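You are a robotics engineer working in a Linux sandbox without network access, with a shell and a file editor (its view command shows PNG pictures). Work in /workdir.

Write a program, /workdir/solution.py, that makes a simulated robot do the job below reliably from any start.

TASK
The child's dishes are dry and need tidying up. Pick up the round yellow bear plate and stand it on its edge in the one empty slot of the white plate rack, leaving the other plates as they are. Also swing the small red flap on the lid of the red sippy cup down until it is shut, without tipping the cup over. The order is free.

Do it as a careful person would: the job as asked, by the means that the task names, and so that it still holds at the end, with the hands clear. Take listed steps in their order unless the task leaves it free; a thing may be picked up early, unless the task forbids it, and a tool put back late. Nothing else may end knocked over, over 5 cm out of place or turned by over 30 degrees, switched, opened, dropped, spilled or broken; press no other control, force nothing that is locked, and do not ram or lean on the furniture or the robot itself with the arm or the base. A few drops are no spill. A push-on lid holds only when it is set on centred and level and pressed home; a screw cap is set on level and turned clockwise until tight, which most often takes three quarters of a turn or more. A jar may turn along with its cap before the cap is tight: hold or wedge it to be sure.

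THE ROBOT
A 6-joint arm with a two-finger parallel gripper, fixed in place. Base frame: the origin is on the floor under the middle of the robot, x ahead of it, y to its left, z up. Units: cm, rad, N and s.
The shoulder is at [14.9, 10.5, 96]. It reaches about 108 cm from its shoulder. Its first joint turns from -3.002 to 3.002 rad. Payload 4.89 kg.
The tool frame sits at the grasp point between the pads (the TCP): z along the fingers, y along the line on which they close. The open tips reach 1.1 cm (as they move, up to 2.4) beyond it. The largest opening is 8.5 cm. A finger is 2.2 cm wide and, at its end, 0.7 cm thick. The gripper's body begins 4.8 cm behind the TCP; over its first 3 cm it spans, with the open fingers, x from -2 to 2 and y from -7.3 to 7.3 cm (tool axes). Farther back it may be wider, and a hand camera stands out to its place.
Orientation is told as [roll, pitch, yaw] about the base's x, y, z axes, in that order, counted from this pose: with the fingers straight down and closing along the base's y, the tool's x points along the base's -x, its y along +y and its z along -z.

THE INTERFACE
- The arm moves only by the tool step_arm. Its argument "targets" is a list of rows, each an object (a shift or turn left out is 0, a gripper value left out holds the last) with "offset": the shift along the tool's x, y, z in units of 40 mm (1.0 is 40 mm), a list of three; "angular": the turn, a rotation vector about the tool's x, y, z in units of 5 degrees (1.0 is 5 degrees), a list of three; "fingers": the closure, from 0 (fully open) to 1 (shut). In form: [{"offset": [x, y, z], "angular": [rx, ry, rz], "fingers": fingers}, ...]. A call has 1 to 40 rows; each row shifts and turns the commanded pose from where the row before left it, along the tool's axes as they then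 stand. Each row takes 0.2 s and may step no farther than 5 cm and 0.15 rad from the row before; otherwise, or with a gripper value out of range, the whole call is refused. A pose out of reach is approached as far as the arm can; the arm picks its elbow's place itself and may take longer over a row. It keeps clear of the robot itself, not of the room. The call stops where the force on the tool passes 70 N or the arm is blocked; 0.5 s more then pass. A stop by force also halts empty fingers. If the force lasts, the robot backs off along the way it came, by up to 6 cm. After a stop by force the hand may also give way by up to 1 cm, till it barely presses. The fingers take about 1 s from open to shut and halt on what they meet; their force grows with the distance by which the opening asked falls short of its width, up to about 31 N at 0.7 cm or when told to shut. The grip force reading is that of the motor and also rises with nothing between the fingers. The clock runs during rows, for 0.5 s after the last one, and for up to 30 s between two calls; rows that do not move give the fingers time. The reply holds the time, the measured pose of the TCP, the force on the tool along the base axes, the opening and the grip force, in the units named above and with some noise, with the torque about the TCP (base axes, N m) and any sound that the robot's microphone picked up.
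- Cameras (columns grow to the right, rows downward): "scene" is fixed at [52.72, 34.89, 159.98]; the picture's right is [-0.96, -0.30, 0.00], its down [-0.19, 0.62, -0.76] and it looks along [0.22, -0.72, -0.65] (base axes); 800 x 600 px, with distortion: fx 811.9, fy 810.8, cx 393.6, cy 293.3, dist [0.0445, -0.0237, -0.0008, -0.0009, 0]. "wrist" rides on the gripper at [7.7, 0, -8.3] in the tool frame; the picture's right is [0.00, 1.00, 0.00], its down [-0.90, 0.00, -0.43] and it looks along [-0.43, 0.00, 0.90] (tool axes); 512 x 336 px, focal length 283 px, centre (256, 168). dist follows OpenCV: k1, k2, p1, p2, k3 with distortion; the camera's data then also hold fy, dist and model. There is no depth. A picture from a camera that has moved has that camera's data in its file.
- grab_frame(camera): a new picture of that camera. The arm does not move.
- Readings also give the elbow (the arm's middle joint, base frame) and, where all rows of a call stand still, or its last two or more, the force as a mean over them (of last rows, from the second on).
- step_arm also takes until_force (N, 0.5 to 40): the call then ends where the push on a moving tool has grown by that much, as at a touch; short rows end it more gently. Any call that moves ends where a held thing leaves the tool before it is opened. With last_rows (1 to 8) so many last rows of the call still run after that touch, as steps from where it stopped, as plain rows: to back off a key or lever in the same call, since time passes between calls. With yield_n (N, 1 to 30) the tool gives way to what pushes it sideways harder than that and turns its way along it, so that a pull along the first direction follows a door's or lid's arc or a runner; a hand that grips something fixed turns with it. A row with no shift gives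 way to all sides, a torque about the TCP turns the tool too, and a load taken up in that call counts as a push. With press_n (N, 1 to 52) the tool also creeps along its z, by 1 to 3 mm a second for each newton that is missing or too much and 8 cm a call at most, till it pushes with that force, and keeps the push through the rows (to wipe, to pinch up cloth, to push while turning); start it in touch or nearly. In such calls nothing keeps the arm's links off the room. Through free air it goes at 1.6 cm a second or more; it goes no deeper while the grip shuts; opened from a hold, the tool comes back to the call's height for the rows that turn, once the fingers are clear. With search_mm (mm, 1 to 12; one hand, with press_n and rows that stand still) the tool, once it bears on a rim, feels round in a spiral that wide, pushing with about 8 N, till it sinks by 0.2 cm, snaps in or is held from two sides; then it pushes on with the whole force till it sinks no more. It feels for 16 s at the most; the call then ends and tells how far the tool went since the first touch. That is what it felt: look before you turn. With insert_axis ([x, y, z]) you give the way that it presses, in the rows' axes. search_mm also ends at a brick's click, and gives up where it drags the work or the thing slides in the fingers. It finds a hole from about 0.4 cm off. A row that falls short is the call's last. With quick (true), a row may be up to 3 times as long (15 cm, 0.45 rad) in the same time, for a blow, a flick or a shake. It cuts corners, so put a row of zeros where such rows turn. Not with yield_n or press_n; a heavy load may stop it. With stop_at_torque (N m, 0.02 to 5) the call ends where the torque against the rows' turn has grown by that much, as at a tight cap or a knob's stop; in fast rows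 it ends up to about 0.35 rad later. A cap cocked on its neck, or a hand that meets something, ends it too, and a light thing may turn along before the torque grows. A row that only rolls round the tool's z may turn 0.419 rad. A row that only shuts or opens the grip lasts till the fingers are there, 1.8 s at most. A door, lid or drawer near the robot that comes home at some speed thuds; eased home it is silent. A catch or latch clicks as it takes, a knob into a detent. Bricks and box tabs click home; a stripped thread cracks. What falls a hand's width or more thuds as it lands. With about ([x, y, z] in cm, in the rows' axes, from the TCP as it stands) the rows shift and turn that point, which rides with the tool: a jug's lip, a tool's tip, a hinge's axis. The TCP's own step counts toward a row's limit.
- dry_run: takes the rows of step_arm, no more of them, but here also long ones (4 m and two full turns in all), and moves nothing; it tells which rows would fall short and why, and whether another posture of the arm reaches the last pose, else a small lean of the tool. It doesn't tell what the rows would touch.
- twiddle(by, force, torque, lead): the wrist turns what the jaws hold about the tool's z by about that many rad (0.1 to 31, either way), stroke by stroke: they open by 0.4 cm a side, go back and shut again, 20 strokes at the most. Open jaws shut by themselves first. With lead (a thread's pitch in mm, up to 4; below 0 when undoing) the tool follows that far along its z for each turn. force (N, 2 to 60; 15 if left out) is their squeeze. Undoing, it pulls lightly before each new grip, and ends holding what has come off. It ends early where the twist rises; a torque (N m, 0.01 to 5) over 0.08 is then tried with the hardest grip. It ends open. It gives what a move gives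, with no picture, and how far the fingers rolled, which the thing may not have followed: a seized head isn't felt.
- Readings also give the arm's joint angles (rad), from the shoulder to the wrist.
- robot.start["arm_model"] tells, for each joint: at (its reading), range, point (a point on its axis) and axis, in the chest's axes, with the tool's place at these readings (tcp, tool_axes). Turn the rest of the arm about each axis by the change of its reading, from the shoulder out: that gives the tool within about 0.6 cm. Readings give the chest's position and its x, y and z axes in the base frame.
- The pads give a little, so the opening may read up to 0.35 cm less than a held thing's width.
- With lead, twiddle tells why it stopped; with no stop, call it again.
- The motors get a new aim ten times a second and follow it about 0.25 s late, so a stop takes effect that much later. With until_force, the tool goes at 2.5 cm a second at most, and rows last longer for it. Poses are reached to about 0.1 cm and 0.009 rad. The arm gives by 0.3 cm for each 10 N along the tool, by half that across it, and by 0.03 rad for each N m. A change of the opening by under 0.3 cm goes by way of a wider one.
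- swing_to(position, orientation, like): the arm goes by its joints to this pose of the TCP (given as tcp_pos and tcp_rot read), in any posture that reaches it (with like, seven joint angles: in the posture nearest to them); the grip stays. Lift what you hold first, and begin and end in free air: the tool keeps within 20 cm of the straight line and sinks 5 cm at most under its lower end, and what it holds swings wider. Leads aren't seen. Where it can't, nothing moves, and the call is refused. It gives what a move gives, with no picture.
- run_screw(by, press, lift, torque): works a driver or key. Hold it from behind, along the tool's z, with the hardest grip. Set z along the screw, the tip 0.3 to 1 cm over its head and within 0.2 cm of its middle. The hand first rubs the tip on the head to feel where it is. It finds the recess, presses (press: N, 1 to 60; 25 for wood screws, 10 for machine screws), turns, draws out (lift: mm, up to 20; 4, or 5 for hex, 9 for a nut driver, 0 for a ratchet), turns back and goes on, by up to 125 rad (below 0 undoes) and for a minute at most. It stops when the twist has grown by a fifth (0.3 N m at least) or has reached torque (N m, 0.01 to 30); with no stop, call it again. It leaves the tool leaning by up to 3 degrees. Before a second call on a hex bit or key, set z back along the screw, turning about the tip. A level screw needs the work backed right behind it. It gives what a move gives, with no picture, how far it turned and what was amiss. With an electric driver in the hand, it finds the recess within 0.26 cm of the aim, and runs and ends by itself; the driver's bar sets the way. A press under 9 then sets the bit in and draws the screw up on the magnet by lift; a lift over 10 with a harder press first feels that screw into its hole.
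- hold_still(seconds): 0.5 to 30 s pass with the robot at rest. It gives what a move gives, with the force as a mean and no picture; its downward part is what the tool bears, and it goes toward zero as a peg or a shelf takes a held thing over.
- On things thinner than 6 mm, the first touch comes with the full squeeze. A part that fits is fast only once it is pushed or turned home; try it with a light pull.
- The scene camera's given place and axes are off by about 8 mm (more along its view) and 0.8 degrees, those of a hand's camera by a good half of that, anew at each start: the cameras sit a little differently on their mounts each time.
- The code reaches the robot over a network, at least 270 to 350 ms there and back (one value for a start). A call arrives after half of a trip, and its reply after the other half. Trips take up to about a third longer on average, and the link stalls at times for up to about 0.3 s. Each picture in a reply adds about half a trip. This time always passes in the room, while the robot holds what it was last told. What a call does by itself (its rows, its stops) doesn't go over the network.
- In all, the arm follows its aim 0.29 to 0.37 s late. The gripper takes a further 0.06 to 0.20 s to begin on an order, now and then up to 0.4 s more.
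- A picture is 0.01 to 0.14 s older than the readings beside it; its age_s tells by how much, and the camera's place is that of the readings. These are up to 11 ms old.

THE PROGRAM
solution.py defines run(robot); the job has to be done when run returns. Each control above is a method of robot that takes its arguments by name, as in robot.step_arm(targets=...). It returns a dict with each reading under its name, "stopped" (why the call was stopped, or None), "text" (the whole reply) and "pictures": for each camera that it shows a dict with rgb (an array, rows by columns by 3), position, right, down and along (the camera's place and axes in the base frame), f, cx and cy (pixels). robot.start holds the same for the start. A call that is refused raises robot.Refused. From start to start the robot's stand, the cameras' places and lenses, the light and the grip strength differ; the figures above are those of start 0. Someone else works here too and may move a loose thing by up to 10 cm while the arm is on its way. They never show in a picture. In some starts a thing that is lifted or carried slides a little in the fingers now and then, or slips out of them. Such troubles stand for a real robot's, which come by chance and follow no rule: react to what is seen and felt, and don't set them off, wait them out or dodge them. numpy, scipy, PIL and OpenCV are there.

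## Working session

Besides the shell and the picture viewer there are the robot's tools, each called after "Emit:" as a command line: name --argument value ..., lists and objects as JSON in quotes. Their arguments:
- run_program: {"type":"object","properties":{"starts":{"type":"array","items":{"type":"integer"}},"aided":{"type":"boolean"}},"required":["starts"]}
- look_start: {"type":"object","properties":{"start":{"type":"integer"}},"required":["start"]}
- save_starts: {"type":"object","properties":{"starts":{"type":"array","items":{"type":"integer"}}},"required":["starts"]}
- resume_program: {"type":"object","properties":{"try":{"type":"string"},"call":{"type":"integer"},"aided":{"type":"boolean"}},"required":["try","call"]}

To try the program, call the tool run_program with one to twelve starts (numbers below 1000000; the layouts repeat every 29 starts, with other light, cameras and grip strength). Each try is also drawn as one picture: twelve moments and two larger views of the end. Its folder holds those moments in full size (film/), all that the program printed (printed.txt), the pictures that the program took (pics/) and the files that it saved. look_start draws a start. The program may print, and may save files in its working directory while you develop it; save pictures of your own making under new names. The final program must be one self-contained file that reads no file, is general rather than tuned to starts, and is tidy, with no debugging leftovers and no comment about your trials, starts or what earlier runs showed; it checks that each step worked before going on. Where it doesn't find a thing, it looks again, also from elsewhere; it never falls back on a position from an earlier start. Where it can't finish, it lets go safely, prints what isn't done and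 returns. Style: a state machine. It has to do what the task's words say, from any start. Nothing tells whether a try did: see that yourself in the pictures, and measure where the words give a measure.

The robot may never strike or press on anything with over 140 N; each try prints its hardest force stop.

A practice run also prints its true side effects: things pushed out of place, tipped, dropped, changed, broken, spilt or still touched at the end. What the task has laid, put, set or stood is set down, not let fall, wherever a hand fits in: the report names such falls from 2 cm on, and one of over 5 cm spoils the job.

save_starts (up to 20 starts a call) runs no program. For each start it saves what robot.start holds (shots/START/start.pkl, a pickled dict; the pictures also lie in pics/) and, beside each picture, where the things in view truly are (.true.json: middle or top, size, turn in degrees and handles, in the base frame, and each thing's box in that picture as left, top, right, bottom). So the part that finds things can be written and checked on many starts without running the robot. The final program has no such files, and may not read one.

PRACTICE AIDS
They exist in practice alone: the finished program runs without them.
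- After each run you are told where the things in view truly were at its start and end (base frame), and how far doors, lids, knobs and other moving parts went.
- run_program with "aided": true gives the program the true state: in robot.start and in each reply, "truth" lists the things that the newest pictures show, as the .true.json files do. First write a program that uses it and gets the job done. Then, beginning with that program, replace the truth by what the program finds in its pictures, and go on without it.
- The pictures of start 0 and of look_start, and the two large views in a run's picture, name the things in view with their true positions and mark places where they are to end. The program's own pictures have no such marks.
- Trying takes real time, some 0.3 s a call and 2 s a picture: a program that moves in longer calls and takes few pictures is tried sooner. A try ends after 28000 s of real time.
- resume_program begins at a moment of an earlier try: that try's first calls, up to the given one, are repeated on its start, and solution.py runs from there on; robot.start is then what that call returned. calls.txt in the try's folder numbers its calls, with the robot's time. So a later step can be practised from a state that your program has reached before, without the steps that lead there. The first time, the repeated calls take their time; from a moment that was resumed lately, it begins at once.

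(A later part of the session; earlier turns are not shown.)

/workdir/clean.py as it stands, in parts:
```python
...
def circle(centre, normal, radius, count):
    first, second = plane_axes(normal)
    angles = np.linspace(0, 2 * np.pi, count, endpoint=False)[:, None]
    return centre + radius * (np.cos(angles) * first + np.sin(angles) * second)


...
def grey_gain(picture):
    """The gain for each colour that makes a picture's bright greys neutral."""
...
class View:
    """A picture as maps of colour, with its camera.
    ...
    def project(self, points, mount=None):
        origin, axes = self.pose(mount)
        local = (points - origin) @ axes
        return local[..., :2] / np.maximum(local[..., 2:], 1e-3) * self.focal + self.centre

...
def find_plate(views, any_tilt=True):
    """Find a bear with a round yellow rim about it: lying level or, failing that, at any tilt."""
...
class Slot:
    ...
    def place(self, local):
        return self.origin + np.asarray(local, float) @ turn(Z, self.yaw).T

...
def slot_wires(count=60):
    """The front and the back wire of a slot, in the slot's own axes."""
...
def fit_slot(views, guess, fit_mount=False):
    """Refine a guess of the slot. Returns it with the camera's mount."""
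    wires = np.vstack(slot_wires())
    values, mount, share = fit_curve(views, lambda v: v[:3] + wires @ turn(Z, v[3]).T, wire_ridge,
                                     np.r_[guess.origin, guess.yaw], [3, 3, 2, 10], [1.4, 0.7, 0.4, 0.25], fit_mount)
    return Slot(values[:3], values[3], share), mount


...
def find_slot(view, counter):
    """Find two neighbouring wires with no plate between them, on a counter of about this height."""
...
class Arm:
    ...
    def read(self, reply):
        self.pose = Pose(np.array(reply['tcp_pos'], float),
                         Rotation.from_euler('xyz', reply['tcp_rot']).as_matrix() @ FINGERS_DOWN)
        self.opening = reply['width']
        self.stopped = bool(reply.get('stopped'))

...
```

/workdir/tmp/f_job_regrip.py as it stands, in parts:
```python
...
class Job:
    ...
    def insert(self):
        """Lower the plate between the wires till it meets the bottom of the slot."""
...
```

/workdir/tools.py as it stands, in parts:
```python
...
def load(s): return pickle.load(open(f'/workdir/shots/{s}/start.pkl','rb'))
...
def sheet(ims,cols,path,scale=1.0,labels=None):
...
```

Emit:
run_program --starts '[1000,1001,1002,1003,1004,1005,1006,1007,1008,1009,1010,1011]'

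```text
start 1000: the program ran to its end; ended at 130 s after 59 calls; force stops 0; side effects: none; picture: runs/031_start1000/film.png
truly, at the start (base frame, cm): yellow bear plate middle [84.0, -11.0, 89.9], turned -90.0 degrees; front plate rack slot top [69.7, -30.9, 89.7], turned -90.0 degrees; sippy cup flap middle [71.6, 2.4, 100.1], turned to 110.0 degrees (shut 0.0, open 120.0); sippy cup lid middle [71.8, 2.4, 95.1], turned -86.0 degrees; brown eared plate middle [74.3, -31.1, 99.0], turned -90.0 degrees
truly, at the end (base frame, cm): yellow bear plate middle [70.2, -30.9, 98.8], turned 90.0 degrees; front plate rack slot top [69.7, -30.9, 89.7], turned -90.0 degrees; sippy cup flap middle [70.2, 2.2, 99.3], turned to -0.0 degrees (shut 0.0, open 120.0); sippy cup lid middle [71.8, 2.4, 95.1], turned -86.0 degrees; red sippy cup middle [71.8, 2.4, 93.2], turned -86.0 degrees; tap spout middle [88.5, 19.1, 116.5], turned to 0.0 degrees (shut -35.0, open 75.0); drying rack rod middle [77.3, 4.6, 88.4], turned to -0.0 degrees (shut -60.0, open 75.0); drying rack rod middle [77.3, 6.4, 88.4], turned to 0.0 degrees (shut -60.0, open 75.0); drying rack rod middle [77.3, 2.7, 88.4], turned to 0.0 degrees (shut -60.0, open 75.0); drying rack rod middle [77.3, 8.3, 88.4], turned to -0.0 degrees (shut -60.0, open 75.0); drying rack rod middle [77.3, 0.8, 88.4], turned to -0.0 degrees (shut -60.0, open 75.0); drying rack rod middle [77.3, 10.1, 88.4], turned to 0.0 degrees (shut -60.0, open 75.0); drying rack rod middle [77.3, -1.0, 88.4], turned to 0.0 degrees (shut -60.0, open 75.0); drying rack rod middle [77.3, -2.9, 88.4], turned to 0.0 degrees (shut -60.0, open 75.0); drying rack rod middle [77.3, -4.7, 88.4], turned to -0.0 degrees (shut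 -60.0, open 75.0); roll-up drying rack middle [77.3, -6.6, 88.4], turned -90.0 degrees
truly, parts that move: sippy cup flap turns from 0 (shut) to 120 (open) degrees: 110 at the start, -0 to 110 on the way, -0 at the end; drying rack rod turns from -60 (shut) to 75 (open) degrees: -0 at the start, -0 to -0 on the way, -0 at the end; drying rack rod turns from -60 (shut) to 75 (open) degrees: 0 at the start, 0 to 0 on the way, 0 at the end; drying rack rod turns from -60 (shut) to 75 (open) degrees: 0 at the start, 0 to 0 on the way, 0 at the end; drying rack rod turns from -60 (shut) to 75 (open) degrees: -0 at the start, -0 to -0 on the way, -0 at the end; drying rack rod turns from -60 (shut) to 75 (open) degrees: 0 at the start, 0 to 0 on the way, -0 at the end; drying rack rod turns from -60 (shut) to 75 (open) degrees: 0 at the start, 0 to 0 on the way, 0 at the end; drying rack rod turns from -60 (shut) to 75 (open) degrees: -0 at the start, -0 to -0 on the way, 0 at the end
Done: the yellow plate stands in the rack and the sippy cup's flap is shut.

start 1001: the program ran to its end; ended at 132 s after 60 calls; force stops 0; side effects: none; picture: runs/031_start1001/film.png
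truly, at the start (base frame, cm): yellow bear plate middle [89.0, -16.0, 89.9], turned -90.0 degrees; front plate rack slot top [74.7, -35.9, 89.7], turned -90.0 degrees; sippy cup flap middle [76.6, -2.6, 100.1], turned to 110.0 degrees (shut 0.0, open 120.0); sippy cup lid middle [76.8, -2.6, 95.1], turned -86.0 degrees; red sippy cup middle [76.8, -2.6, 93.2], turned -86.0 degrees; drying rack rod middle [82.3, -4.2, 88.4], turned to 0.0 degrees (shut -60.0, open 75.0); drying rack rod middle [82.3, -6.0, 88.4], turned to -0.0 degrees (shut -60.0, open 75.0); drying rack rod middle [82.3, -2.3, 88.4], turned to -0.0 degrees (shut -60.0, open 75.0); drying rack rod middle [82.3, -7.9, 88.4], turned to 0.0 degrees (shut -60.0, open 75.0); drying rack rod middle [82.3, -0.4, 88.4], turned to 0.0 degrees (shut -60.0, open 75.0); drying rack rod middle [82.3, -9.7, 88.4], turned to 0.0 degrees (shut -60.0, open 75.0); drying rack rod middle [82.3, 1.4, 88.4], turned to 0.0 degrees (shut -60.0, open 75.0); roll-up drying rack middle [82.3, -11.6, 88.4], turned -90.0 degrees; drying rack rod middle [82.3, 3.3, 88.4], turned to -0.0 degrees (shut -60.0, open 75.0); drying rack rod middle [82.3, -13.4, 88.4], turned to -0.0 degrees (shut -60.0, open 75.0); drying rack rod middle [82.3, 5.1, 88.4], turned to 0.0 degrees (shut -60.0, open 75.0)
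truly, at the end (base frame, cm): yellow bear plate middle [75.1, -35.9, 98.8], turned 90.0 degrees; front plate rack slot top [74.7, -35.9, 89.7], turned -90.0 degrees; sippy cup flap middle [75.2, -2.8, 99.3], turned to -0.0 degrees (shut 0.0, open 120.0); sippy cup lid middle [76.8, -2.6, 95.1], turned -86.0 degrees; red sippy cup middle [76.8, -2.6, 93.2], turned -86.0 degrees; tap spout middle [93.5, 14.1, 116.5], turned to 0.0 degrees (shut -35.0, open 75.0); drying rack rod middle [82.3, 1.4, 88.4], turned to 0.0 degrees (shut -60.0, open 75.0); drying rack rod middle [82.3, -0.4, 88.4], turned to -0.0 degrees (shut -60.0, open 75.0); drying rack rod middle [82.3, 3.3, 88.4], turned to -0.0 degrees (shut -60.0, open 75.0); drying rack rod middle [82.3, -2.3, 88.4], turned to 0.0 degrees (shut -60.0, open 75.0); drying rack rod middle [82.3, 5.1, 88.4], turned to -0.0 degrees (shut -60.0, open 75.0); drying rack rod middle [82.3, -4.2, 88.4], turned to 0.0 degrees (shut -60.0, open 75.0); drying rack rod middle [82.3, -6.0, 88.4], turned to -0.0 degrees (shut -60.0, open 75.0); drying rack rod middle [82.3, -7.9, 88.4], turned to 0.0 degrees (shut -60.0, open 75.0); drying rack rod middle [82.3, -9.7, 88.4], turned to -0.0 degrees (shut -60.0, open 75.0); roll-up drying rack middle [82.3, -11.6, 88.4], turned -90.0 degrees
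truly, parts that move: sippy cup flap turns from 0 (shut) to 120 (open) degrees: 110 at the start, -0 to 110 on the way, -0 at the end; drying rack rod turns from -60 (shut) to 75 (open) degrees: 0 at the start, 0 to 0 on the way, 0 at the end; drying rack rod turns from -60 (shut) to 75 (open) degrees: -0 at the start, -0 to -0 on the way, -0 at the end; drying rack rod turns from -60 (shut) to 75 (open) degrees: -0 at the start, -0 to -0 on the way, 0 at the end; drying rack rod turns from -60 (shut) to 75 (open) degrees: 0 at the start, 0 to 0 on the way, 0 at the end; drying rack rod turns from -60 (shut) to 75 (open) degrees: 0 at the start, 0 to 0 on the way, -0 at the end; drying rack rod turns from -60 (shut) to 75 (open) degrees: 0 at the start, 0 to 0 on the way, -0 at the end; drying rack rod turns from -60 (shut) to 75 (open) degrees: 0 at the start, 0 to 0 on the way, 0 at the end
Done: the yellow plate stands in the rack and the sippy cup's flap is shut.

start 1002: the program ran to its end; ended at 127 s after 59 calls; force stops 0; side effects: none; picture: runs/031_start1002/film.png
truly, at the start (base frame, cm): yellow bear plate middle [94.0, -11.0, 89.9], turned -90.0 degrees; front plate rack slot top [79.7, -30.9, 89.7], turned -90.0 degrees; sippy cup flap middle [81.6, 2.4, 100.1], turned to 110.0 degrees (shut 0.0, open 120.0); sippy cup lid middle [81.8, 2.4, 95.1], turned -86.0 degrees; red sippy cup middle [81.8, 2.4, 93.2], turned -86.0 degrees; tap spout middle [98.5, 19.2, 116.5], turned to 0.0 degrees (shut -35.0, open 75.0)
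truly, at the end (base frame, cm): yellow bear plate middle [80.2, -30.9, 98.8], turned 90.0 degrees; front plate rack slot top [79.7, -30.9, 89.7], turned -90.0 degrees; sippy cup flap middle [80.2, 2.3, 99.3], turned to -0.0 degrees (shut 0.0, open 120.0); sippy cup lid middle [81.8, 2.4, 95.1], turned -86.0 degrees; red sippy cup middle [81.8, 2.4, 93.2], turned -86.0 degrees; tap spout middle [98.5, 19.2, 116.5], turned to 0.0 degrees (shut -35.0, open 75.0); drying rack rod middle [87.3, 6.4, 88.4], turned to 0.0 degrees (shut -60.0, open 75.0); drying rack rod middle [87.3, 4.6, 88.4], turned to -0.0 degrees (shut -60.0, open 75.0); drying rack rod middle [87.3, 8.3, 88.4], turned to -0.0 degrees (shut -60.0, open 75.0); drying rack rod middle [87.3, 2.7, 88.4], turned to 0.0 degrees (shut -60.0, open 75.0); drying rack rod middle [87.3, 10.1, 88.4], turned to 0.0 degrees (shut -60.0, open 75.0); drying rack rod middle [87.3, 0.9, 88.4], turned to -0.0 degrees (shut -60.0, open 75.0); drying rack rod middle [87.3, -1.0, 88.4], turned to -0.0 degrees (shut -60.0, open 75.0); drying rack rod middle [87.3, -2.9, 88.4], turned to 0.0 degrees (shut -60.0, open 75.0); drying rack rod middle [87.3, -4.7, 88.4], turned to -0.0 degrees (shut -60.0, open 75.0); roll-up drying rack middle [87.3, -6.6, 88.4], turned -90.0 degrees
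truly, parts that move: sippy cup flap turns from 0 (shut) to 120 (open) degrees: 110 at the start, -0 to 110 on the way, -0 at the end; tap spout turns from -35 (shut) to 75 (open) degrees: 0 at the start, 0 to 0 on the way, 0 at the end; middle clip jaw turns from 0 (shut) to 28 (open) degrees: -0 at the start, -0 to -0 on the way, -0 at the end; drying rack rod turns from -60 (shut) to 75 (open) degrees: -0 at the start, -0 to -0 on the way, -0 at the end; drying rack rod turns from -60 (shut) to 75 (open) degrees: 0 at the start, 0 to 0 on the way, 0 at the end; drying rack rod turns from -60 (shut) to 75 (open) degrees: 0 at the start, 0 to 0 on the way, 0 at the end; drying rack rod turns from -60 (shut) to 75 (open) degrees: -0 at the start, -0 to -0 on the way, -0 at the end; drying rack rod turns from -60 (shut) to 75 (open) degrees: 0 at the start, 0 to 0 on the way, -0 at the end
Done: the yellow plate stands in the rack and the sippy cup's flap is shut.

start 1003: the program ran to its end; ended at 127 s after 60 calls; force stops 0; side effects: none; picture: runs/031_start1003/film.png
truly, at the start (base frame, cm): yellow bear plate middle [84.0, -11.0, 89.9], turned -90.0 degrees; sippy cup flap middle [71.6, 2.4, 100.1], turned to 110.0 degrees (shut 0.0, open 120.0); sippy cup lid middle [71.8, 2.4, 95.1], turned -86.0 degrees; tap spout middle [88.5, 19.1, 116.5], turned to 0.0 degrees (shut -35.0, open 75.0); red sippy cup middle [71.8, 2.4, 93.2], turned -86.0 degrees
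truly, at the end (base frame, cm): yellow bear plate middle [70.1, -30.9, 98.8], turned 90.0 degrees; front plate rack slot top [69.7, -30.9, 89.7], turned -90.0 degrees; sippy cup flap middle [70.2, 2.2, 99.3], turned to -0.0 degrees (shut 0.0, open 120.0); sippy cup lid middle [71.8, 2.4, 95.1], turned -86.0 degrees; red sippy cup middle [71.8, 2.4, 93.2], turned -86.0 degrees; tap spout middle [88.5, 19.1, 116.5], turned to 0.0 degrees (shut -35.0, open 75.0); drying rack rod middle [77.3, 4.6, 88.4], turned to 0.0 degrees (shut -60.0, open 75.0); drying rack rod middle [77.3, 6.4, 88.4], turned to -0.0 degrees (shut -60.0, open 75.0); drying rack rod middle [77.3, 2.7, 88.4], turned to 0.0 degrees (shut -60.0, open 75.0); drying rack rod middle [77.3, 8.3, 88.4], turned to -0.0 degrees (shut -60.0, open 75.0); drying rack rod middle [77.3, 0.8, 88.4], turned to 0.0 degrees (shut -60.0, open 75.0); drying rack rod middle [77.3, 10.1, 88.4], turned to 0.0 degrees (shut -60.0, open 75.0); drying rack rod middle [77.3, -1.0, 88.4], turned to -0.0 degrees (shut -60.0, open 75.0); drying rack rod middle [77.3, -2.9, 88.4], turned to 0.0 degrees (shut -60.0, open 75.0); drying rack rod middle [77.3, -4.7, 88.4], turned to -0.0 degrees (shut -60.0, open 75.0); roll-up drying rack middle [77.3, -6.6, 88.4], turned -90.0 degrees
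truly, parts that move: sippy cup flap turns from 0 (shut) to 120 (open) degrees: 110 at the start, -0 to 110 on the way, -0 at the end; tap spout turns from -35 (shut) to 75 (open) degrees: 0 at the start, 0 to 0 on the way, 0 at the end; drying rack rod turns from -60 (shut) to 75 (open) degrees: -0 at the start, -0 to -0 on the way, -0 at the end; drying rack rod turns from -60 (shut) to 75 (open) degrees: 0 at the start, 0 to 0 on the way, -0 at the end; drying rack rod turns from -60 (shut) to 75 (open) degrees: 0 at the start, 0 to 0 on the way, -0 at the end; drying rack rod turns from -60 (shut) to 75 (open) degrees: -0 at the start, -0 to -0 on the way, 0 at the end; drying rack rod turns from -60 (shut) to 75 (open) degrees: 0 at the start, 0 to 0 on the way, 0 at the end; drying rack rod turns from -60 (shut) to 75 (open) degrees: 0 at the start, 0 to 0 on the way, -0 at the end
Done: the yellow plate stands in the rack and the sippy cup's flap is shut.

start 1004: the program ran to its end; ended at 130 s after 59 calls; force stops 0; side effects: none; picture: runs/031_start1004/film.png
truly, at the start (base frame, cm): yellow bear plate middle [89.0, -16.0, 89.9], turned -90.0 degrees; front plate rack slot top [74.7, -35.9, 89.7], turned -90.0 degrees; sippy cup flap middle [76.6, -2.6, 100.1], turned to 110.0 degrees (shut 0.0, open 120.0); sippy cup lid middle [76.8, -2.6, 95.1], turned -86.0 degrees; red sippy cup middle [76.8, -2.6, 93.2], turned -86.0 degrees
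truly, at the end (base frame, cm): yellow bear plate middle [75.1, -35.9, 98.8], turned 91.0 degrees; front plate rack slot top [74.7, -35.9, 89.7], turned -90.0 degrees; sippy cup flap middle [75.2, -2.7, 99.3], turned to -0.0 degrees (shut 0.0, open 120.0); sippy cup lid middle [76.8, -2.6, 95.1], turned -86.0 degrees; red sippy cup middle [76.8, -2.6, 93.2], turned -86.0 degrees; tap spout middle [93.5, 14.2, 116.5], turned to 0.0 degrees (shut -35.0, open 75.0); drying rack rod middle [82.3, 1.4, 88.4], turned to -0.0 degrees (shut -60.0, open 75.0); drying rack rod middle [82.3, -0.4, 88.4], turned to 0.0 degrees (shut -60.0, open 75.0); drying rack rod middle [82.3, 3.3, 88.4], turned to 0.0 degrees (shut -60.0, open 75.0); drying rack rod middle [82.3, -2.3, 88.4], turned to -0.0 degrees (shut -60.0, open 75.0); drying rack rod middle [82.3, 5.1, 88.4], turned to 0.0 degrees (shut -60.0, open 75.0); drying rack rod middle [82.3, -4.1, 88.4], turned to 0.0 degrees (shut -60.0, open 75.0); drying rack rod middle [82.3, -6.0, 88.4], turned to -0.0 degrees (shut -60.0, open 75.0); drying rack rod middle [82.3, -7.9, 88.4], turned to -0.0 degrees (shut -60.0, open 75.0); drying rack rod middle [82.3, -9.7, 88.4], turned to 0.0 degrees (shut -60.0, open 75.0); roll-up drying rack middle [82.3, -11.6, 88.4], turned -90.0 degrees
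truly, parts that move: sippy cup flap turns from 0 (shut) to 120 (open) degrees: 110 at the start, -0 to 110 on the way, -0 at the end; middle clip jaw turns from 0 (shut) to 28 (open) degrees: -0 at the start, -0 to -0 on the way, -0 at the end; drying rack rod turns from -60 (shut) to 75 (open) degrees: 0 at the start, 0 to 0 on the way, 0 at the end; drying rack rod turns from -60 (shut) to 75 (open) degrees: -0 at the start, -0 to -0 on the way, -0 at the end; drying rack rod turns from -60 (shut) to 75 (open) degrees: -0 at the start, -0 to -0 on the way, -0 at the end; drying rack rod turns from -60 (shut) to 75 (open) degrees: 0 at the start, 0 to 0 on the way, 0 at the end; drying rack rod turns from -60 (shut) to 75 (open) degrees: -0 at the start, -0 to -0 on the way, -0 at the end; drying rack rod turns from -60 (shut) to 75 (open) degrees: 0 at the start, 0 to 0 on the way, 0 at the end
Done: the yellow plate stands in the rack and the sippy cup's flap is shut.

start 1005: the program ran to its end; ended at 128 s after 59 calls; force stops 0; side effects: none; picture: runs/031_start1005/film.png
truly, at the start (base frame, cm): yellow bear plate middle [94.0, -11.0, 89.9], turned -90.0 degrees; front plate rack slot top [79.7, -30.9, 89.7], turned -90.0 degrees; sippy cup flap middle [81.6, 2.4, 100.1], turned to 110.0 degrees (shut 0.0, open 120.0); syrup pump middle [32.0, -70.1, 96.7], slid to -0.0 (shut 0.0, open 1.4)
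truly, at the end (base frame, cm): yellow bear plate middle [80.2, -30.9, 98.8], turned 90.0 degrees; front plate rack slot top [79.7, -30.9, 89.7], turned -90.0 degrees; sippy cup flap middle [80.2, 2.3, 99.3], turned to -0.0 degrees (shut 0.0, open 120.0); sippy cup lid middle [81.8, 2.4, 95.1], turned -86.0 degrees; red sippy cup middle [81.8, 2.4, 93.2], turned -86.0 degrees; drying rack rod middle [87.3, 6.4, 88.4], turned to 0.0 degrees (shut -60.0, open 75.0); drying rack rod middle [87.3, 4.6, 88.4], turned to -0.0 degrees (shut -60.0, open 75.0); drying rack rod middle [87.3, 8.3, 88.4], turned to 0.0 degrees (shut -60.0, open 75.0); drying rack rod middle [87.3, 2.7, 88.4], turned to 0.0 degrees (shut -60.0, open 75.0); drying rack rod middle [87.3, 10.1, 88.4], turned to -0.0 degrees (shut -60.0, open 75.0); drying rack rod middle [87.3, 0.9, 88.4], turned to -0.0 degrees (shut -60.0, open 75.0); drying rack rod middle [87.3, -1.0, 88.4], turned to 0.0 degrees (shut -60.0, open 75.0); drying rack rod middle [87.3, -2.9, 88.4], turned to -0.0 degrees (shut -60.0, open 75.0); drying rack rod middle [87.3, -4.7, 88.4], turned to 0.0 degrees (shut -60.0, open 75.0); roll-up drying rack middle [87.3, -6.6, 88.4], turned -90.0 degrees; drying rack rod middle [87.3, -8.4, 88.4], turned to -0.0 degrees (shut -60.0, open 75.0)
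truly, parts that move: sippy cup flap turns from 0 (shut) to 120 (open) degrees: 110 at the start, -0 to 110 on the way, -0 at the end; syrup pump slides from 0 (shut) to 14 (open) mm: -0 at the start, -0 to -0 on the way, -0 at the end; drying rack rod turns from -60 (shut) to 75 (open) degrees: -0 at the start, -0 to -0 on the way, -0 at the end; drying rack rod turns from -60 (shut) to 75 (open) degrees: 0 at the start, 0 to 0 on the way, 0 at the end; drying rack rod turns from -60 (shut) to 75 (open) degrees: 0 at the start, 0 to 0.1 on the way, 0 at the end; drying rack rod turns from -60 (shut) to 75 (open) degrees: -0 at the start, -0 to -0 on the way, -0 at the end; drying rack rod turns from -60 (shut) to 75 (open) degrees: 0 at the start, -0.1 to 0 on the way, -0 at the end; drying rack rod turns from -60 (shut) to 75 (open) degrees: 0 at the start, 0 to 0 on the way, 0 at the end
Done: the yellow plate stands in the rack and the sippy cup's flap is shut.

start 1006: the program ran to its end; ended at 128 s after 60 calls; force stops 0; side effects: none; picture: runs/031_start1006/film.png
truly, at the start (base frame, cm): 
truly, at the end (base frame, cm): yellow bear plate middle [70.1, -30.9, 98.8], turned 90.0 degrees; front plate rack slot top [69.7, -30.9, 89.7], turned -90.0 degrees; sippy cup flap middle [70.2, 2.3, 99.3], turned to -0.0 degrees (shut 0.0, open 120.0); sippy cup lid middle [71.8, 2.4, 95.1], turned -86.0 degrees; red sippy cup middle [71.8, 2.4, 93.2], turned -86.0 degrees; drying rack rod middle [77.3, 6.4, 88.4], turned to 0.0 degrees (shut -60.0, open 75.0); drying rack rod middle [77.3, 4.6, 88.4], turned to -0.0 degrees (shut -60.0, open 75.0); drying rack rod middle [77.3, 8.3, 88.4], turned to -0.0 degrees (shut -60.0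, open 75.0); drying rack rod middle [77.3, 2.7, 88.4], turned to 0.0 degrees (shut -60.0, open 75.0); drying rack rod middle [77.3, 10.1, 88.4], turned to -0.0 degrees (shut -60.0, open 75.0); drying rack rod middle [77.3, 0.9, 88.4], turned to 0.0 degrees (shut -60.0, open 75.0); drying rack rod middle [77.3, -1.0, 88.4], turned to -0.0 degrees (shut -60.0, open 75.0); drying rack rod middle [77.3, -2.9, 88.4], turned to 0.0 degrees (shut -60.0, open 75.0); drying rack rod middle [77.3, -4.7, 88.4], turned to -0.0 degrees (shut -60.0, open 75.0); roll-up drying rack middle [77.3, -6.6, 88.4], turned -90.0 degrees; drying rack rod middle [77.3, -8.4, 88.4], turned to 0.0 degrees (shut -60.0, open 75.0)
truly, parts that move: sippy cup flap turns from 0 (shut) to 120 (open) degrees: 110 at the start, -0 to 110 on the way, -0 at the end; tap spout turns from -35 (shut) to 75 (open) degrees: 0 at the start, 0 to 0 on the way, 0 at the end; drying rack rod turns from -60 (shut) to 75 (open) degrees: 0 at the start, 0 to 0 on the way, -0 at the end; drying rack rod turns from -60 (shut) to 75 (open) degrees: -0 at the start, -0 to -0 on the way, 0 at the end; drying rack rod turns from -60 (shut) to 75 (open) degrees: -0 at the start, -0 to -0 on the way, -0 at the end; drying rack rod turns from -60 (shut) to 75 (open) degrees: 0 at the start, 0 to 0 on the way, -0 at the end; drying rack rod turns from -60 (shut) to 75 (open) degrees: 0 at the start, 0 to 0 on the way, -0 at the end; drying rack rod turns from -60 (shut) to 75 (open) degrees: 0 at the start, 0 to 0 on the way, 0 at the end
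Done: the yellow plate stands in the rack and the sippy cup's flap is shut.

start 1007: the program ran to its end; ended at 131 s after 59 calls; force stops 0; side effects: none; picture: runs/031_start1007/film.png
truly, at the start (base frame, cm): yellow bear plate middle [94.0, -11.0, 89.9], turned -90.0 degrees; front plate rack slot top [79.7, -30.9, 89.7], turned -90.0 degrees; sippy cup flap middle [81.6, 2.4, 100.1], turned to 110.0 degrees (shut 0.0, open 120.0); sippy cup lid middle [81.8, 2.4, 95.1], turned -86.0 degrees; red sippy cup middle [81.8, 2.4, 93.2], turned -86.0 degrees; drying rack rod middle [87.3, 4.6, 88.4], turned to 0.0 degrees (shut -60.0, open 75.0); drying rack rod middle [87.3, 6.4, 88.4], turned to 0.0 degrees (shut -60.0, open 75.0); drying rack rod middle [87.3, 2.7, 88.4], turned to -0.0 degrees (shut -60.0, open 75.0); drying rack rod middle [87.3, 8.3, 88.4], turned to -0.0 degrees (shut -60.0, open 75.0); drying rack rod middle [87.3, 0.9, 88.4], turned to 0.0 degrees (shut -60.0, open 75.0); drying rack rod middle [87.3, 10.1, 88.4], turned to 0.0 degrees (shut -60.0, open 75.0); drying rack rod middle [87.3, -1.0, 88.4], turned to -0.0 degrees (shut -60.0, open 75.0); drying rack rod middle [87.3, -2.9, 88.4], turned to 0.0 degrees (shut -60.0, open 75.0); drying rack rod middle [87.3, -4.7, 88.4], turned to 0.0 degrees (shut -60.0, open 75.0); roll-up drying rack middle [87.3, -6.6, 88.4], turned -90.0 degrees; drying rack rod middle [87.3, -8.4, 88.4], turned to -0.0 degrees (shut -60.0, open 75.0)
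truly, at the end (base frame, cm): yellow bear plate middle [80.1, -30.9, 98.8], turned 90.0 degrees; front plate rack slot top [79.7, -30.9, 89.7], turned -90.0 degrees; sippy cup flap middle [80.2, 2.3, 99.3], turned to -0.0 degrees (shut 0.0, open 120.0); sippy cup lid middle [81.8, 2.4, 95.1], turned -86.0 degrees; red sippy cup middle [81.8, 2.4, 93.2], turned -86.0 degrees; drying rack rod middle [87.3, 6.4, 88.4], turned to 0.0 degrees (shut -60.0, open 75.0); drying rack rod middle [87.3, 4.6, 88.4], turned to -0.0 degrees (shut -60.0, open 75.0); drying rack rod middle [87.3, 8.3, 88.4], turned to -0.0 degrees (shut -60.0, open 75.0); drying rack rod middle [87.3, 2.7, 88.4], turned to 0.0 degrees (shut -60.0, open 75.0); drying rack rod middle [87.3, 10.1, 88.4], turned to 0.0 degrees (shut -60.0, open 75.0); drying rack rod middle [87.3, 0.9, 88.4], turned to 0.0 degrees (shut -60.0, open 75.0); drying rack rod middle [87.3, -1.0, 88.4], turned to -0.0 degrees (shut -60.0, open 75.0); drying rack rod middle [87.3, -2.9, 88.4], turned to 0.0 degrees (shut -60.0, open 75.0); drying rack rod middle [87.3, -4.7, 88.4], turned to -0.0 degrees (shut -60.0, open 75.0); roll-up drying rack middle [87.3, -6.6, 88.4], turned -90.0 degrees; drying rack rod middle [87.3, -8.4, 88.4], turned to 0.0 degrees (shut -60.0, open 75.0)
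truly, parts that move: sippy cup flap turns from 0 (shut) to 120 (open) degrees: 110 at the start, -0 to 110 on the way, -0 at the end; drying rack rod turns from -60 (shut) to 75 (open) degrees: 0 at the start, 0 to 0 on the way, -0 at the end; drying rack rod turns from -60 (shut) to 75 (open) degrees: 0 at the start, 0 to 0 on the way, 0 at the end; drying rack rod turns from -60 (shut) to 75 (open) degrees: -0 at the start, -0 to -0 on the way, 0 at the end; drying rack rod turns from -60 (shut) to 75 (open) degrees: -0 at the start, -0 to -0 on the way, -0 at the end; drying rack rod turns from -60 (shut) to 75 (open) degrees: 0 at the start, 0 to 0 on the way, 0 at the end; drying rack rod turns from -60 (shut) to 75 (open) degrees: 0 at the start, 0 to 0 on the way, 0 at the end; drying rack rod turns from -60 (shut) to 75 (open) degrees: -0 at the start, -0 to -0 on the way, -0 at the end
Done: the yellow plate stands in the rack and the sippy cup's flap is shut.

start 1008: the program ran to its end; ended at 135 s after 60 calls; force stops 0; side effects: none; picture: runs/031_start1008/film.png
truly, at the start (base frame, cm): yellow bear plate middle [84.0, -11.0, 89.9], turned -90.0 degrees; front plate rack slot top [69.7, -30.9, 89.7], turned -90.0 degrees; sippy cup flap middle [71.6, 2.4, 100.1], turned to 110.0 degrees (shut 0.0, open 120.0); sippy cup lid middle [71.8, 2.4, 95.1], turned -86.0 degrees; red sippy cup middle [71.8, 2.4, 93.2], turned -86.0 degrees; drying rack rod middle [77.3, 6.4, 88.4], turned to 0.0 degrees (shut -60.0, open 75.0); drying rack rod middle [77.3, 8.3, 88.4], turned to -0.0 degrees (shut -60.0, open 75.0); drying rack rod middle [77.3, 4.6, 88.4], turned to 0.0 degrees (shut -60.0, open 75.0); drying rack rod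 middle [77.3, 10.1, 88.4], turned to 0.0 degrees (shut -60.0, open 75.0); drying rack rod middle [77.3, 2.7, 88.4], turned to -0.0 degrees (shut -60.0, open 75.0); drying rack rod middle [77.3, 0.9, 88.4], turned to 0.0 degrees (shut -60.0, open 75.0); tap spout middle [88.5, 19.2, 116.5], turned to 0.0 degrees (shut -35.0, open 75.0); drying rack rod middle [77.3, -1.0, 88.4], turned to -0.0 degrees (shut -60.0, open 75.0); drying rack rod middle [77.3, -2.9, 88.4], turned to 0.0 degrees (shut -60.0, open 75.0); drying rack rod middle [77.3, -4.7, 88.4], turned to 0.0 degrees (shut -60.0, open 75.0); roll-up drying rack middle [77.3, -6.6, 88.4], turned -90.0 degrees
truly, at the end (base frame, cm): yellow bear plate middle [70.1, -30.9, 98.8], turned 90.0 degrees; front plate rack slot top [69.7, -30.9, 89.7], turned -90.0 degrees; sippy cup flap middle [70.2, 2.3, 99.3], turned to -0.0 degrees (shut 0.0, open 120.0); sippy cup lid middle [71.8, 2.4, 95.1], turned -86.0 degrees; red sippy cup middle [71.8, 2.4, 93.2], turned -86.0 degrees; tap spout middle [88.5, 19.2, 116.5], turned to 0.0 degrees (shut -35.0, open 75.0); drying rack rod middle [77.3, 4.6, 88.4], turned to -0.0 degrees (shut -60.0, open 75.0); drying rack rod middle [77.3, 6.4, 88.4], turned to 0.0 degrees (shut -60.0, open 75.0); drying rack rod middle [77.3, 2.7, 88.4], turned to 0.0 degrees (shut -60.0, open 75.0); drying rack rod middle [77.3, 8.3, 88.4], turned to -0.0 degrees (shut -60.0, open 75.0); drying rack rod middle [77.3, 0.9, 88.4], turned to 0.0 degrees (shut -60.0, open 75.0); drying rack rod middle [77.3, 10.1, 88.4], turned to 0.0 degrees (shut -60.0, open 75.0); drying rack rod middle [77.3, -1.0, 88.4], turned to -0.0 degrees (shut -60.0, open 75.0); drying rack rod middle [77.3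, -2.9, 88.4], turned to 0.0 degrees (shut -60.0, open 75.0); drying rack rod middle [77.3, -4.7, 88.4], turned to -0.0 degrees (shut -60.0, open 75.0); roll-up drying rack middle [77.3, -6.6, 88.4], turned -90.0 degrees
truly, parts that move: sippy cup flap turns from 0 (shut) to 120 (open) degrees: 110 at the start, -0 to 110 on the way, -0 at the end; drying rack rod turns from -60 (shut) to 75 (open) degrees: 0 at the start, 0 to 0 on the way, 0 at the end; drying rack rod turns from -60 (shut) to 75 (open) degrees: -0 at the start, -0 to -0 on the way, -0 at the end; drying rack rod turns from -60 (shut) to 75 (open) degrees: 0 at the start, 0 to 0 on the way, -0 at the end; drying rack rod turns from -60 (shut) to 75 (open) degrees: 0 at the start, 0 to 0 on the way, 0 at the end; drying rack rod turns from -60 (shut) to 75 (open) degrees: -0 at the start, -0 to -0 on the way, 0 at the end; drying rack rod turns from -60 (shut) to 75 (open) degrees: 0 at the start, 0 to 0 on the way, 0 at the end; tap spout turns from -35 (shut) to 75 (open) degrees: 0 at the start, 0 to 0 on the way, 0 at the end
Done: the yellow plate stands in the rack and the sippy cup's flap is shut.

start 1009: the program ran to its end; ended at 132 s after 59 calls; force stops 0; side effects: none; picture: runs/031_start1009/film.png
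truly, at the start (base frame, cm): 
truly, at the end (base frame, cm): yellow bear plate middle [80.2, -30.9, 98.8], turned 90.0 degrees; front plate rack slot top [79.7, -30.9, 89.7], turned -90.0 degrees; sippy cup flap middle [80.2, 2.2, 99.3], turned to -0.0 degrees (shut 0.0, open 120.0); sippy cup lid middle [81.8, 2.4, 95.1], turned -86.0 degrees; red sippy cup middle [81.8, 2.4, 93.2], turned -86.0 degrees; tap spout middle [98.5, 19.1, 116.5], turned to 0.0 degrees (shut -35.0, open 75.0); drying rack rod middle [87.3, 6.4, 88.4], turned to 0.0 degrees (shut -60.0, open 75.0); drying rack rod middle [87.3, 4.6, 88.4], turned to -0.0 degrees (shut -60.0, open 75.0); drying rack rod middle [87.3, 8.3, 88.4], turned to -0.0 degrees (shut -60.0, open 75.0); drying rack rod middle [87.3, 2.7, 88.4], turned to 0.0 degrees (shut -60.0, open 75.0); drying rack rod middle [87.3, 10.1, 88.4], turned to 0.0 degrees (shut -60.0, open 75.0); drying rack rod middle [87.3, 0.8, 88.4], turned to 0.0 degrees (shut -60.0, open 75.0); drying rack rod middle [87.3, -1.0, 88.4], turned to -0.0 degrees (shut -60.0, open 75.0); drying rack rod middle [87.3, -2.9, 88.4], turned to 0.0 degrees (shut -60.0, open 75.0); drying rack rod middle [87.3, -4.7, 88.4], turned to -0.0 degrees (shut -60.0, open 75.0); roll-up drying rack middle [87.3, -6.6, 88.4], turned -90.0 degrees
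truly, parts that move: sippy cup flap turns from 0 (shut) to 120 (open) degrees: 110 at the start, -0 to 110 on the way, -0 at the end; drying rack rod turns from -60 (shut) to 75 (open) degrees: 0 at the start, 0 to 0 on the way, 0 at the end; drying rack rod turns from -60 (shut) to 75 (open) degrees: -0 at the start, -0 to -0 on the way, -0 at the end; drying rack rod turns from -60 (shut) to 75 (open) degrees: -0 at the start, -0 to -0 on the way, -0 at the end; drying rack rod turns from -60 (shut) to 75 (open) degrees: 0 at the start, 0 to 0 on the way, 0 at the end; drying rack rod turns from -60 (shut) to 75 (open) degrees: -0 at the start, -0 to -0 on the way, -0 at the end; drying rack rod turns from -60 (shut) to 75 (open) degrees: 0 at the start, 0 to 0 on the way, -0 at the end; drying rack rod turns from -60 (shut) to 75 (open) degrees: 0 at the start, 0 to 0 on the way, 0 at the end
Done: the yellow plate stands in the rack and the sippy cup's flap is shut.

start 1010: the program ran to its end; ended at 131 s after 60 calls; force stops 0; side effects: none; picture: runs/031_start1010/film.png
truly, at the start (base frame, cm): yellow bear plate middle [84.0, -11.0, 89.9], turned -90.0 degrees; front plate rack slot top [69.7, -30.9, 89.7], turned -90.0 degrees; sippy cup flap middle [71.6, 2.4, 100.1], turned to 110.0 degrees (shut 0.0, open 120.0); sippy cup lid middle [71.8, 2.4, 95.1], turned -86.0 degrees; red sippy cup middle [71.8, 2.4, 93.2], turned -86.0 degrees
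truly, at the end (base frame, cm): yellow bear plate middle [70.1, -30.9, 98.8], turned 90.0 degrees; front plate rack slot top [69.7, -30.9, 89.7], turned -90.0 degrees; sippy cup flap middle [70.2, 2.3, 99.3], turned to -0.0 degrees (shut 0.0, open 120.0); sippy cup lid middle [71.8, 2.4, 95.1], turned -86.0 degrees; red sippy cup middle [71.8, 2.4, 93.2], turned -86.0 degrees; tap spout middle [88.5, 19.2, 116.5], turned to 0.0 degrees (shut -35.0, open 75.0); drying rack rod middle [77.3, 6.4, 88.4], turned to -0.0 degrees (shut -60.0, open 75.0); drying rack rod middle [77.3, 4.6, 88.4], turned to -0.0 degrees (shut -60.0, open 75.0); drying rack rod middle [77.3, 8.3, 88.4], turned to 0.0 degrees (shut -60.0, open 75.0); drying rack rod middle [77.3, 2.7, 88.4], turned to 0.0 degrees (shut -60.0, open 75.0); drying rack rod middle [77.3, 10.1, 88.4], turned to -0.0 degrees (shut -60.0, open 75.0); drying rack rod middle [77.3, 0.9, 88.4], turned to -0.0 degrees (shut -60.0, open 75.0); drying rack rod middle [77.3, -1.0, 88.4], turned to -0.0 degrees (shut -60.0, open 75.0); drying rack rod middle [77.3, -2.9, 88.4], turned to 0.0 degrees (shut -60.0, open 75.0); drying rack rod middle [77.3, -4.7, 88.4], turned to -0.0 degrees (shut -60.0, open 75.0); roll-up drying rack middle [77.3, -6.6, 88.4], turned -90.0 degrees
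truly, parts that move: sippy cup flap turns from 0 (shut) to 120 (open) degrees: 110 at the start, -0 to 110 on the way, -0 at the end; middle clip jaw turns from 0 (shut) to 28 (open) degrees: -0 at the start, -0 to -0 on the way, -0 at the end; drying rack rod turns from -60 (shut) to 75 (open) degrees: 0 at the start, 0 to 0 on the way, -0 at the end; drying rack rod turns from -60 (shut) to 75 (open) degrees: -0 at the start, -0 to -0 on the way, 0 at the end; drying rack rod turns from -60 (shut) to 75 (open) degrees: -0 at the start, -0 to -0 on the way, -0 at the end; drying rack rod turns from -60 (shut) to 75 (open) degrees: 0 at the start, 0 to 0 on the way, -0 at the end; drying rack rod turns from -60 (shut) to 75 (open) degrees: 0 at the start, 0 to 0 on the way, -0 at the end; drying rack rod turns from -60 (shut) to 75 (open) degrees: 0 at the start, 0 to 0 on the way, 0 at the end
Done: the yellow plate stands in the rack and the sippy cup's flap is shut.

start 1011: the program ran to its end; ended at 217 s after 102 calls; force stops 0; side effects: none; picture: runs/031_start1011/film.png
truly, at the start (base frame, cm): yellow bear plate middle [94.0, -11.0, 89.9], turned -90.0 degrees; front plate rack slot top [79.7, -30.9, 89.7], turned -90.0 degrees; sippy cup flap middle [81.6, 2.4, 100.1], turned to 110.0 degrees (shut 0.0, open 120.0); sippy cup lid middle [81.8, 2.4, 95.1], turned -86.0 degrees; red sippy cup middle [81.8, 2.4, 93.2], turned -86.0 degrees; tap spout middle [98.5, 19.1, 116.5], turned to 0.0 degrees (shut -35.0, open 75.0)
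truly, at the end (base frame, cm): yellow bear plate middle [80.2, -30.9, 98.9], turned 90.0 degrees; front plate rack slot top [79.7, -30.9, 89.7], turned -90.0 degrees; sippy cup flap middle [80.2, 2.2, 99.3], turned to -0.0 degrees (shut 0.0, open 120.0); sippy cup lid middle [81.8, 2.4, 95.1], turned -86.0 degrees; red sippy cup middle [81.8, 2.4, 93.2], turned -86.0 degrees; tap spout middle [98.5, 19.1, 116.5], turned to 0.0 degrees (shut -35.0, open 75.0); drying rack rod middle [87.3, 6.4, 88.4], turned to -0.0 degrees (shut -60.0, open 75.0); drying rack rod middle [87.3, 4.6, 88.4], turned to 0.0 degrees (shut -60.0, open 75.0); drying rack rod middle [87.3, 8.3, 88.4], turned to 0.0 degrees (shut -60.0, open 75.0); drying rack rod middle [87.3, 2.7, 88.4], turned to 0.0 degrees (shut -60.0, open 75.0); drying rack rod middle [87.3, 10.1, 88.4], turned to -0.0 degrees (shut -60.0, open 75.0); drying rack rod middle [87.3, 0.8, 88.4], turned to 0.0 degrees (shut -60.0, open 75.0); drying rack rod middle [87.3, -1.0, 88.4], turned to -0.0 degrees (shut -60.0, open 75.0); drying rack rod middle [87.3, -2.9, 88.4], turned to 0.0 degrees (shut -60.0, open 75.0); drying rack rod middle [87.3, -4.7, 88.4], turned to -0.0 degrees (shut -60.0, open 75.0); roll-up drying rack middle [87.3, -6.6, 88.4], turned -90.0 degrees
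truly, parts that move: sippy cup flap turns from 0 (shut) to 120 (open) degrees: 110 at the start, -0 to 110 on the way, -0 at the end; tap spout turns from -35 (shut) to 75 (open) degrees: 0 at the start, 0 to 0 on the way, 0 at the end; middle clip jaw turns from 0 (shut) to 28 (open) degrees: -0 at the start, -0 to -0 on the way, -0 at the end; drying rack rod turns from -60 (shut) to 75 (open) degrees: -0 at the start, -0 to -0 on the way, -0 at the end; drying rack rod turns from -60 (shut) to 75 (open) degrees: 0 at the start, 0 to 0 on the way, 0 at the end; drying rack rod turns from -60 (shut) to 75 (open) degrees: 0 at the start, 0 to 0 on the way, 0 at the end; drying rack rod turns from -60 (shut) to 75 (open) degrees: -0 at the start, -0 to -0 on the way, -0 at the end; drying rack rod turns from -60 (shut) to 75 (open) degrees: -0 at the start, -0 to -0 on the way, -0 at the end
MEASURE_SLOT: the hand did not get through
Done: the yellow plate stands in the rack and the sippy cup's flap is shut.
```

```bash
cd /workdir && md5sum solution.py tmp/final_v3.py && ls runs/031_start1011 && tr '\n' ';' < runs/031_start1011/calls.txt | cut -c1-1500; echo; ls runs/031_start1011/pics | grep png | tr '\n' ' '; cat tools.py | head -30
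```

```text
0c5bcbe87805d89dc92875668a8bd435  solution.py
0c5bcbe87805d89dc92875668a8bd435  tmp/final_v3.py
calls.txt
film
film.png
pics
printed.txt
solution.py
1 0.2 s grab_frame;2 0.9 s dry_run;3 3.5 s step_arm;4 3.8 s grab_frame;5 8.6 s step_arm;6 8.9 s grab_frame;7 13.3 s step_arm;8 13.6 s grab_frame;9 18.0 s step_arm;10 18.3 s grab_frame;11 19.3 s grab_frame;12 20.0 s dry_run;13 24.2 s step_arm;14 24.5 s grab_frame;15 29.4 s step_arm;16 29.7 s grab_frame;17 34.0 s step_arm;18 34.3 s grab_frame;19 38.7 s step_arm;20 39.0 s grab_frame;21 40.0 s grab_frame;22 40.7 s dry_run;23 44.9 s step_arm;24 45.2 s grab_frame;25 50.0 s step_arm;26 50.3 s grab_frame;27 54.7 s step_arm;28 55.0 s grab_frame;29 59.4 s step_arm;30 59.6 s grab_frame;31 60.6 s grab_frame;32 61.3 s dry_run;33 65.5 s step_arm;34 65.8 s grab_frame;35 70.6 s step_arm;36 70.9 s grab_frame;37 75.2 s step_arm;38 75.5 s grab_frame;39 79.9 s step_arm;40 80.2 s grab_frame;41 83.5 s step_arm;42 85.4 s step_arm;43 86.8 s step_arm;44 87.1 s grab_frame;45 87.8 s dry_run;46 93.6 s step_arm;47 93.8 s grab_frame;48 98.3 s step_arm;49 98.6 s grab_frame;50 103.0 s step_arm;51 103.3 s grab_frame;52 107.7 s step_arm;53 107.9 s grab_frame;54 112.4 s step_arm;55 112.7 s grab_frame;56 115.4 s step_arm;57 115.7 s grab_frame;58 118.4 s dry_run;59 118.7 s grab_frame;60 123.3 s step_arm;61 123.5 s grab_frame;62 124.0 s grab_frame;63 130.8 s step_arm;64 131.1 s grab_frame;65 131.6 s grab_frame;66 133.7 s step_arm;67 136.2 s step_arm;68 137.3 s step_arm;69 140.5 s step_arm;70 142.4 s step_arm;71 144.3 s step_arm;72 145.9 s step_arm;73 146.2 s grab_frame;74 151.7 s step_arm;75 152.0 s grab_frame;76

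000_scene.png 000_wrist.png 001_scene.png 004_wrist.png 007_wrist.png 009_wrist.png 012_wrist.png 013_scene.png 016_wrist.png 019_wrist.png 022_wrist.png 025_wrist.png 026_scene.png 029_wrist.png 032_wrist.png 035_wrist.png 038_wrist.png 039_scene.png 042_wrist.png 045_wrist.png 048_wrist.png 051_wrist.png 056_scene.png 060_wrist.png 062_wrist.png 065_wrist.png 068_wrist.png 070_wrist.png 073_wrist.png 075_scene.png 077_wrist.png 078_scene.png 081_wrist.png 082_scene.png 091_wrist.png 094_wrist.png 097_wrist.png 101_wrist.png 108_wrist.png 110_wrist.png 113_wrist.png 116_wrist.png 123_wrist.png 125_wrist.png import pickle, json, os, numpy as np, cv2
def load(s): return pickle.load(open(f'/workdir/shots/{s}/start.pkl','rb'))
def truth(s):
    T={}
    for c in ('scene','wrist'):
        p=f'/workdir/shots/{s}/pics/000_{c}.true.json'
        if os.path.exists(p):
            for t in json.load(open(p))['things']:
                T.setdefault(t['name'],t)
    return T
def sheet(ims,cols,path,scale=1.0,labels=None):
    h=max(i.shape[0] for i in ims); w=max(i.shape[1] for i in ims)
    rows=(len(ims)+cols-1)//cols
    out=np.zeros((rows*h,cols*w,3),np.uint8)
    for k,i in enumerate(ims):
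        i=np.ascontiguousarray(i).copy()
        if labels: cv2.putText(i,str(labels[k]),(5,25),0,0.9,(0,255,0),2)
        out[k//cols*h:k//cols*h+i.shape[0],k%cols*w:k%cols*w+i.shape[1]]=i
    if scale!=1: out=cv2.resize(out,None,fx=scale,fy=scale,interpolation=cv2.INTER_AREA if scale<1 else cv2.INTER_CUBIC)
    cv2.imwrite(path,out[:,:,::-1])
```

View /workdir/runs/031_start1011/film.png

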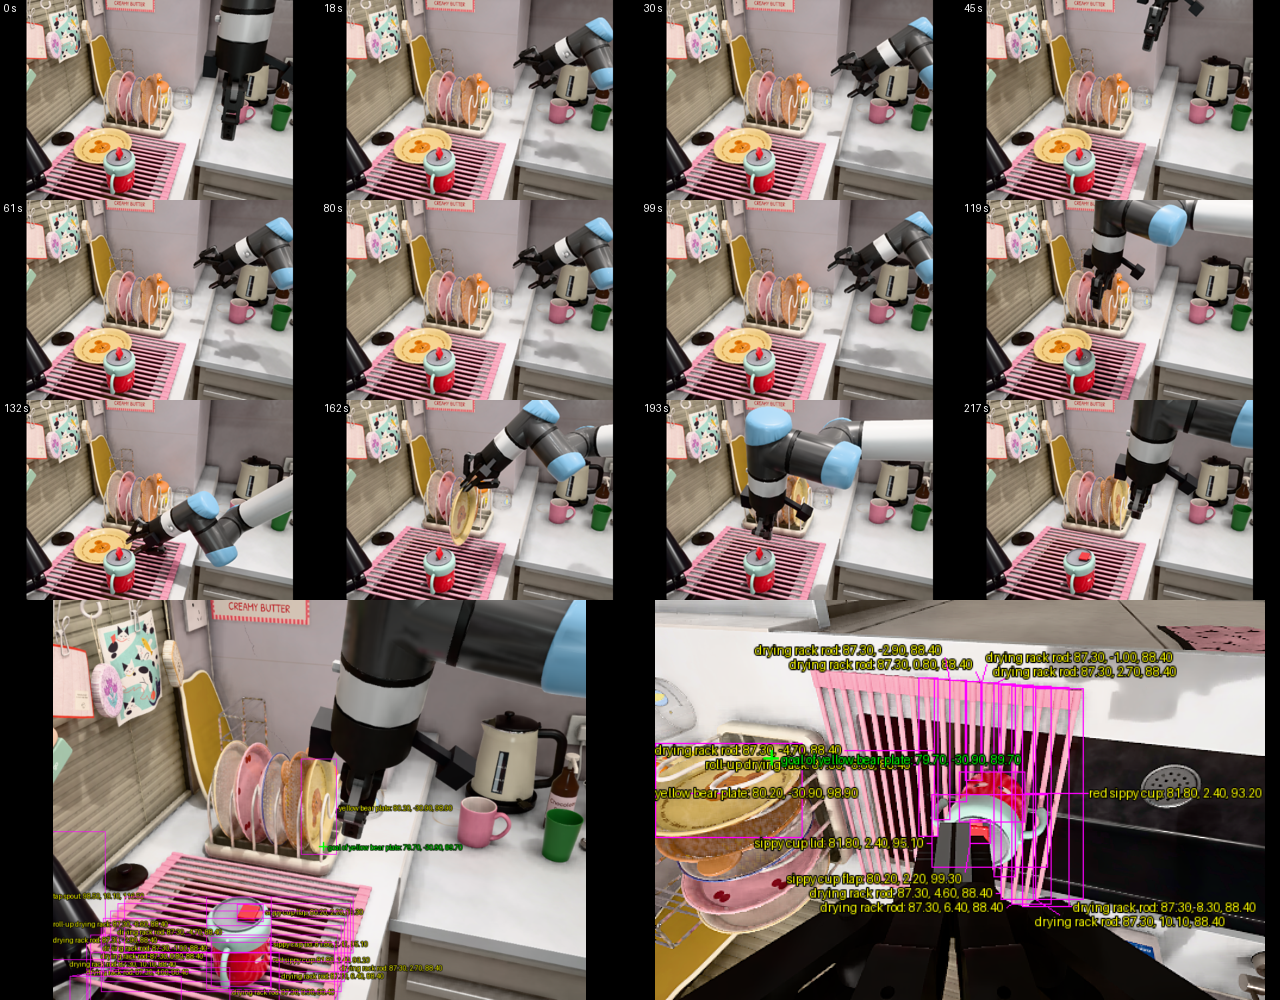

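```bash
cd /workdir && cat runs/031_start1011/pics/007_wrist.json | cut -c1-600; echo; cat > tmp/r1.py <<'E'
import json,sys
sys.path.insert(0,'/workdir')
exec(open('/workdir/clean.py').read())
import tools
np.set_printoptions(precision=2,suppress=True,linewidth=170)
def pic(d,n):
    p=json.load(open(f'{d}/pics/{n:03d}_wrist.json')); p['rgb']=cv2.imread(f'{d}/pics/{n:03d}_wrist.png')[:,:,::-1].copy(); return p
if __name__=='__main__':
    d='runs/031_start1011'
    gain=grey_gain(pic(d,4)); print('gain',gain)
    true=Slot(np.array([79.7,-30.9,88.]),0.0)
    ims=[];lab=[]
    for s,ms in ((4,(7,9,12)),(16,(19,22,25)),(29,(32,35,38)),(42,(45,48,51)),(60,(62,65,68))):
        v=View(pic(d,s),gain,np.zeros(6)); pl=find_plate([v]); g=find_slot(v,pl.bottom if s==4 else counter)
        if s==4: counter=pl.bottom
        V=[View(pic(d,m),gain,np.zeros(6)) for m in ms]
        sl,mount=fit_slot(V,g,fit_mount=True); st,mt=fit_slot(V,true,fit_mount=True)
        print(s,'counter %.1f'%counter,'guess',g.origin,'%.1f %.2f'%(g.yaw,g.share),'| fit',sl.origin,'%.1f %.2f'%(sl.yaw,sl.share),mount[:3],np.degrees(mount[3:]),'| from truth',st.origin,'%.2f'%st.share, '| again',find_slot(V[-1],counter))
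        if s in(4,60):
            for w,m in zip([v]+V,(s,)+ms):
                im=pic(d,m)['rgb']
                for q in w.project(sl.place(np.vstack(slot_wires(20))),mount) if w is not v else w.project(g.place(np.vstack(slot_wires(20)))): cv2.circle(im,(int(round(q[0])),int(round(q[1]))),1,(0,0,255),-1)
                ims.append(im);lab.append(m)
    tools.sheet(ims,4,'tmp/s.png',0.9,lab)
E
python tmp/r1.py
```

```text
{"position": [58.01, -19.14, 115.78], "right": [0.6518, 0.0001, 0.7584], "down": [-0.2844, -0.927, 0.2446], "along": [0.703, -0.3751, -0.6042], "f": 282.8, "cx": 256.0, "cy": 168.0, "age_s": 0.032}

gain [0.96 1.   1.04]
4 counter 87.2 guess [ 79.33 -31.18  86.4 ] 0.2 0.76 | fit [ 79.21 -31.69  86.4 ] 0.0 0.34 [-0.47 -0.37 -0.1 ] [ 0.25 -0.39  0.12] | from truth [ 79.86 -30.89  87.93] 0.86 | again None
16 counter 87.2 guess [ 79.34 -31.19  86.39] 0.1 0.73 | fit [ 79.16 -31.68  86.44] 0.4 0.34 [-0.49 -0.38 -0.13] [ 0.22 -0.4   0.04] | from truth [ 79.77 -30.88  88.04] 0.86 | again None
29 counter 87.2 guess [ 79.3  -31.18  86.43] 0.2 0.73 | fit [ 79.26 -31.68  86.32] 0.1 0.35 [-0.45 -0.39 -0.01] [ 0.24 -0.39  0.16] | from truth [ 79.78 -30.87  88.01] 0.87 | again None
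42 counter 87.2 guess [ 79.33 -31.17  86.38] 0.3 0.75 | fit [ 79.18 -31.69  86.44] 0.2 0.35 [-0.47 -0.32 -0.14] [ 0.31 -0.41  0.04] | from truth [ 79.81 -30.87  88.  ] 0.87 | again Slot(origin=array([ 80.56, -31.79,  87.57]), yaw=np.float64(-0.23218408499134152), share=np.float64(0.9), measured=False)
60 counter 87.2 guess [ 79.4  -31.23  86.3 ] 0.1 0.72 | fit [ 79.5  -31.14  86.61] 0.2 0.33 [-0.07 -0.05  0.02] [ 0.14 -0.08 -0.04] | from truth [ 79.8  -30.88  87.96] 0.86 | again None
```

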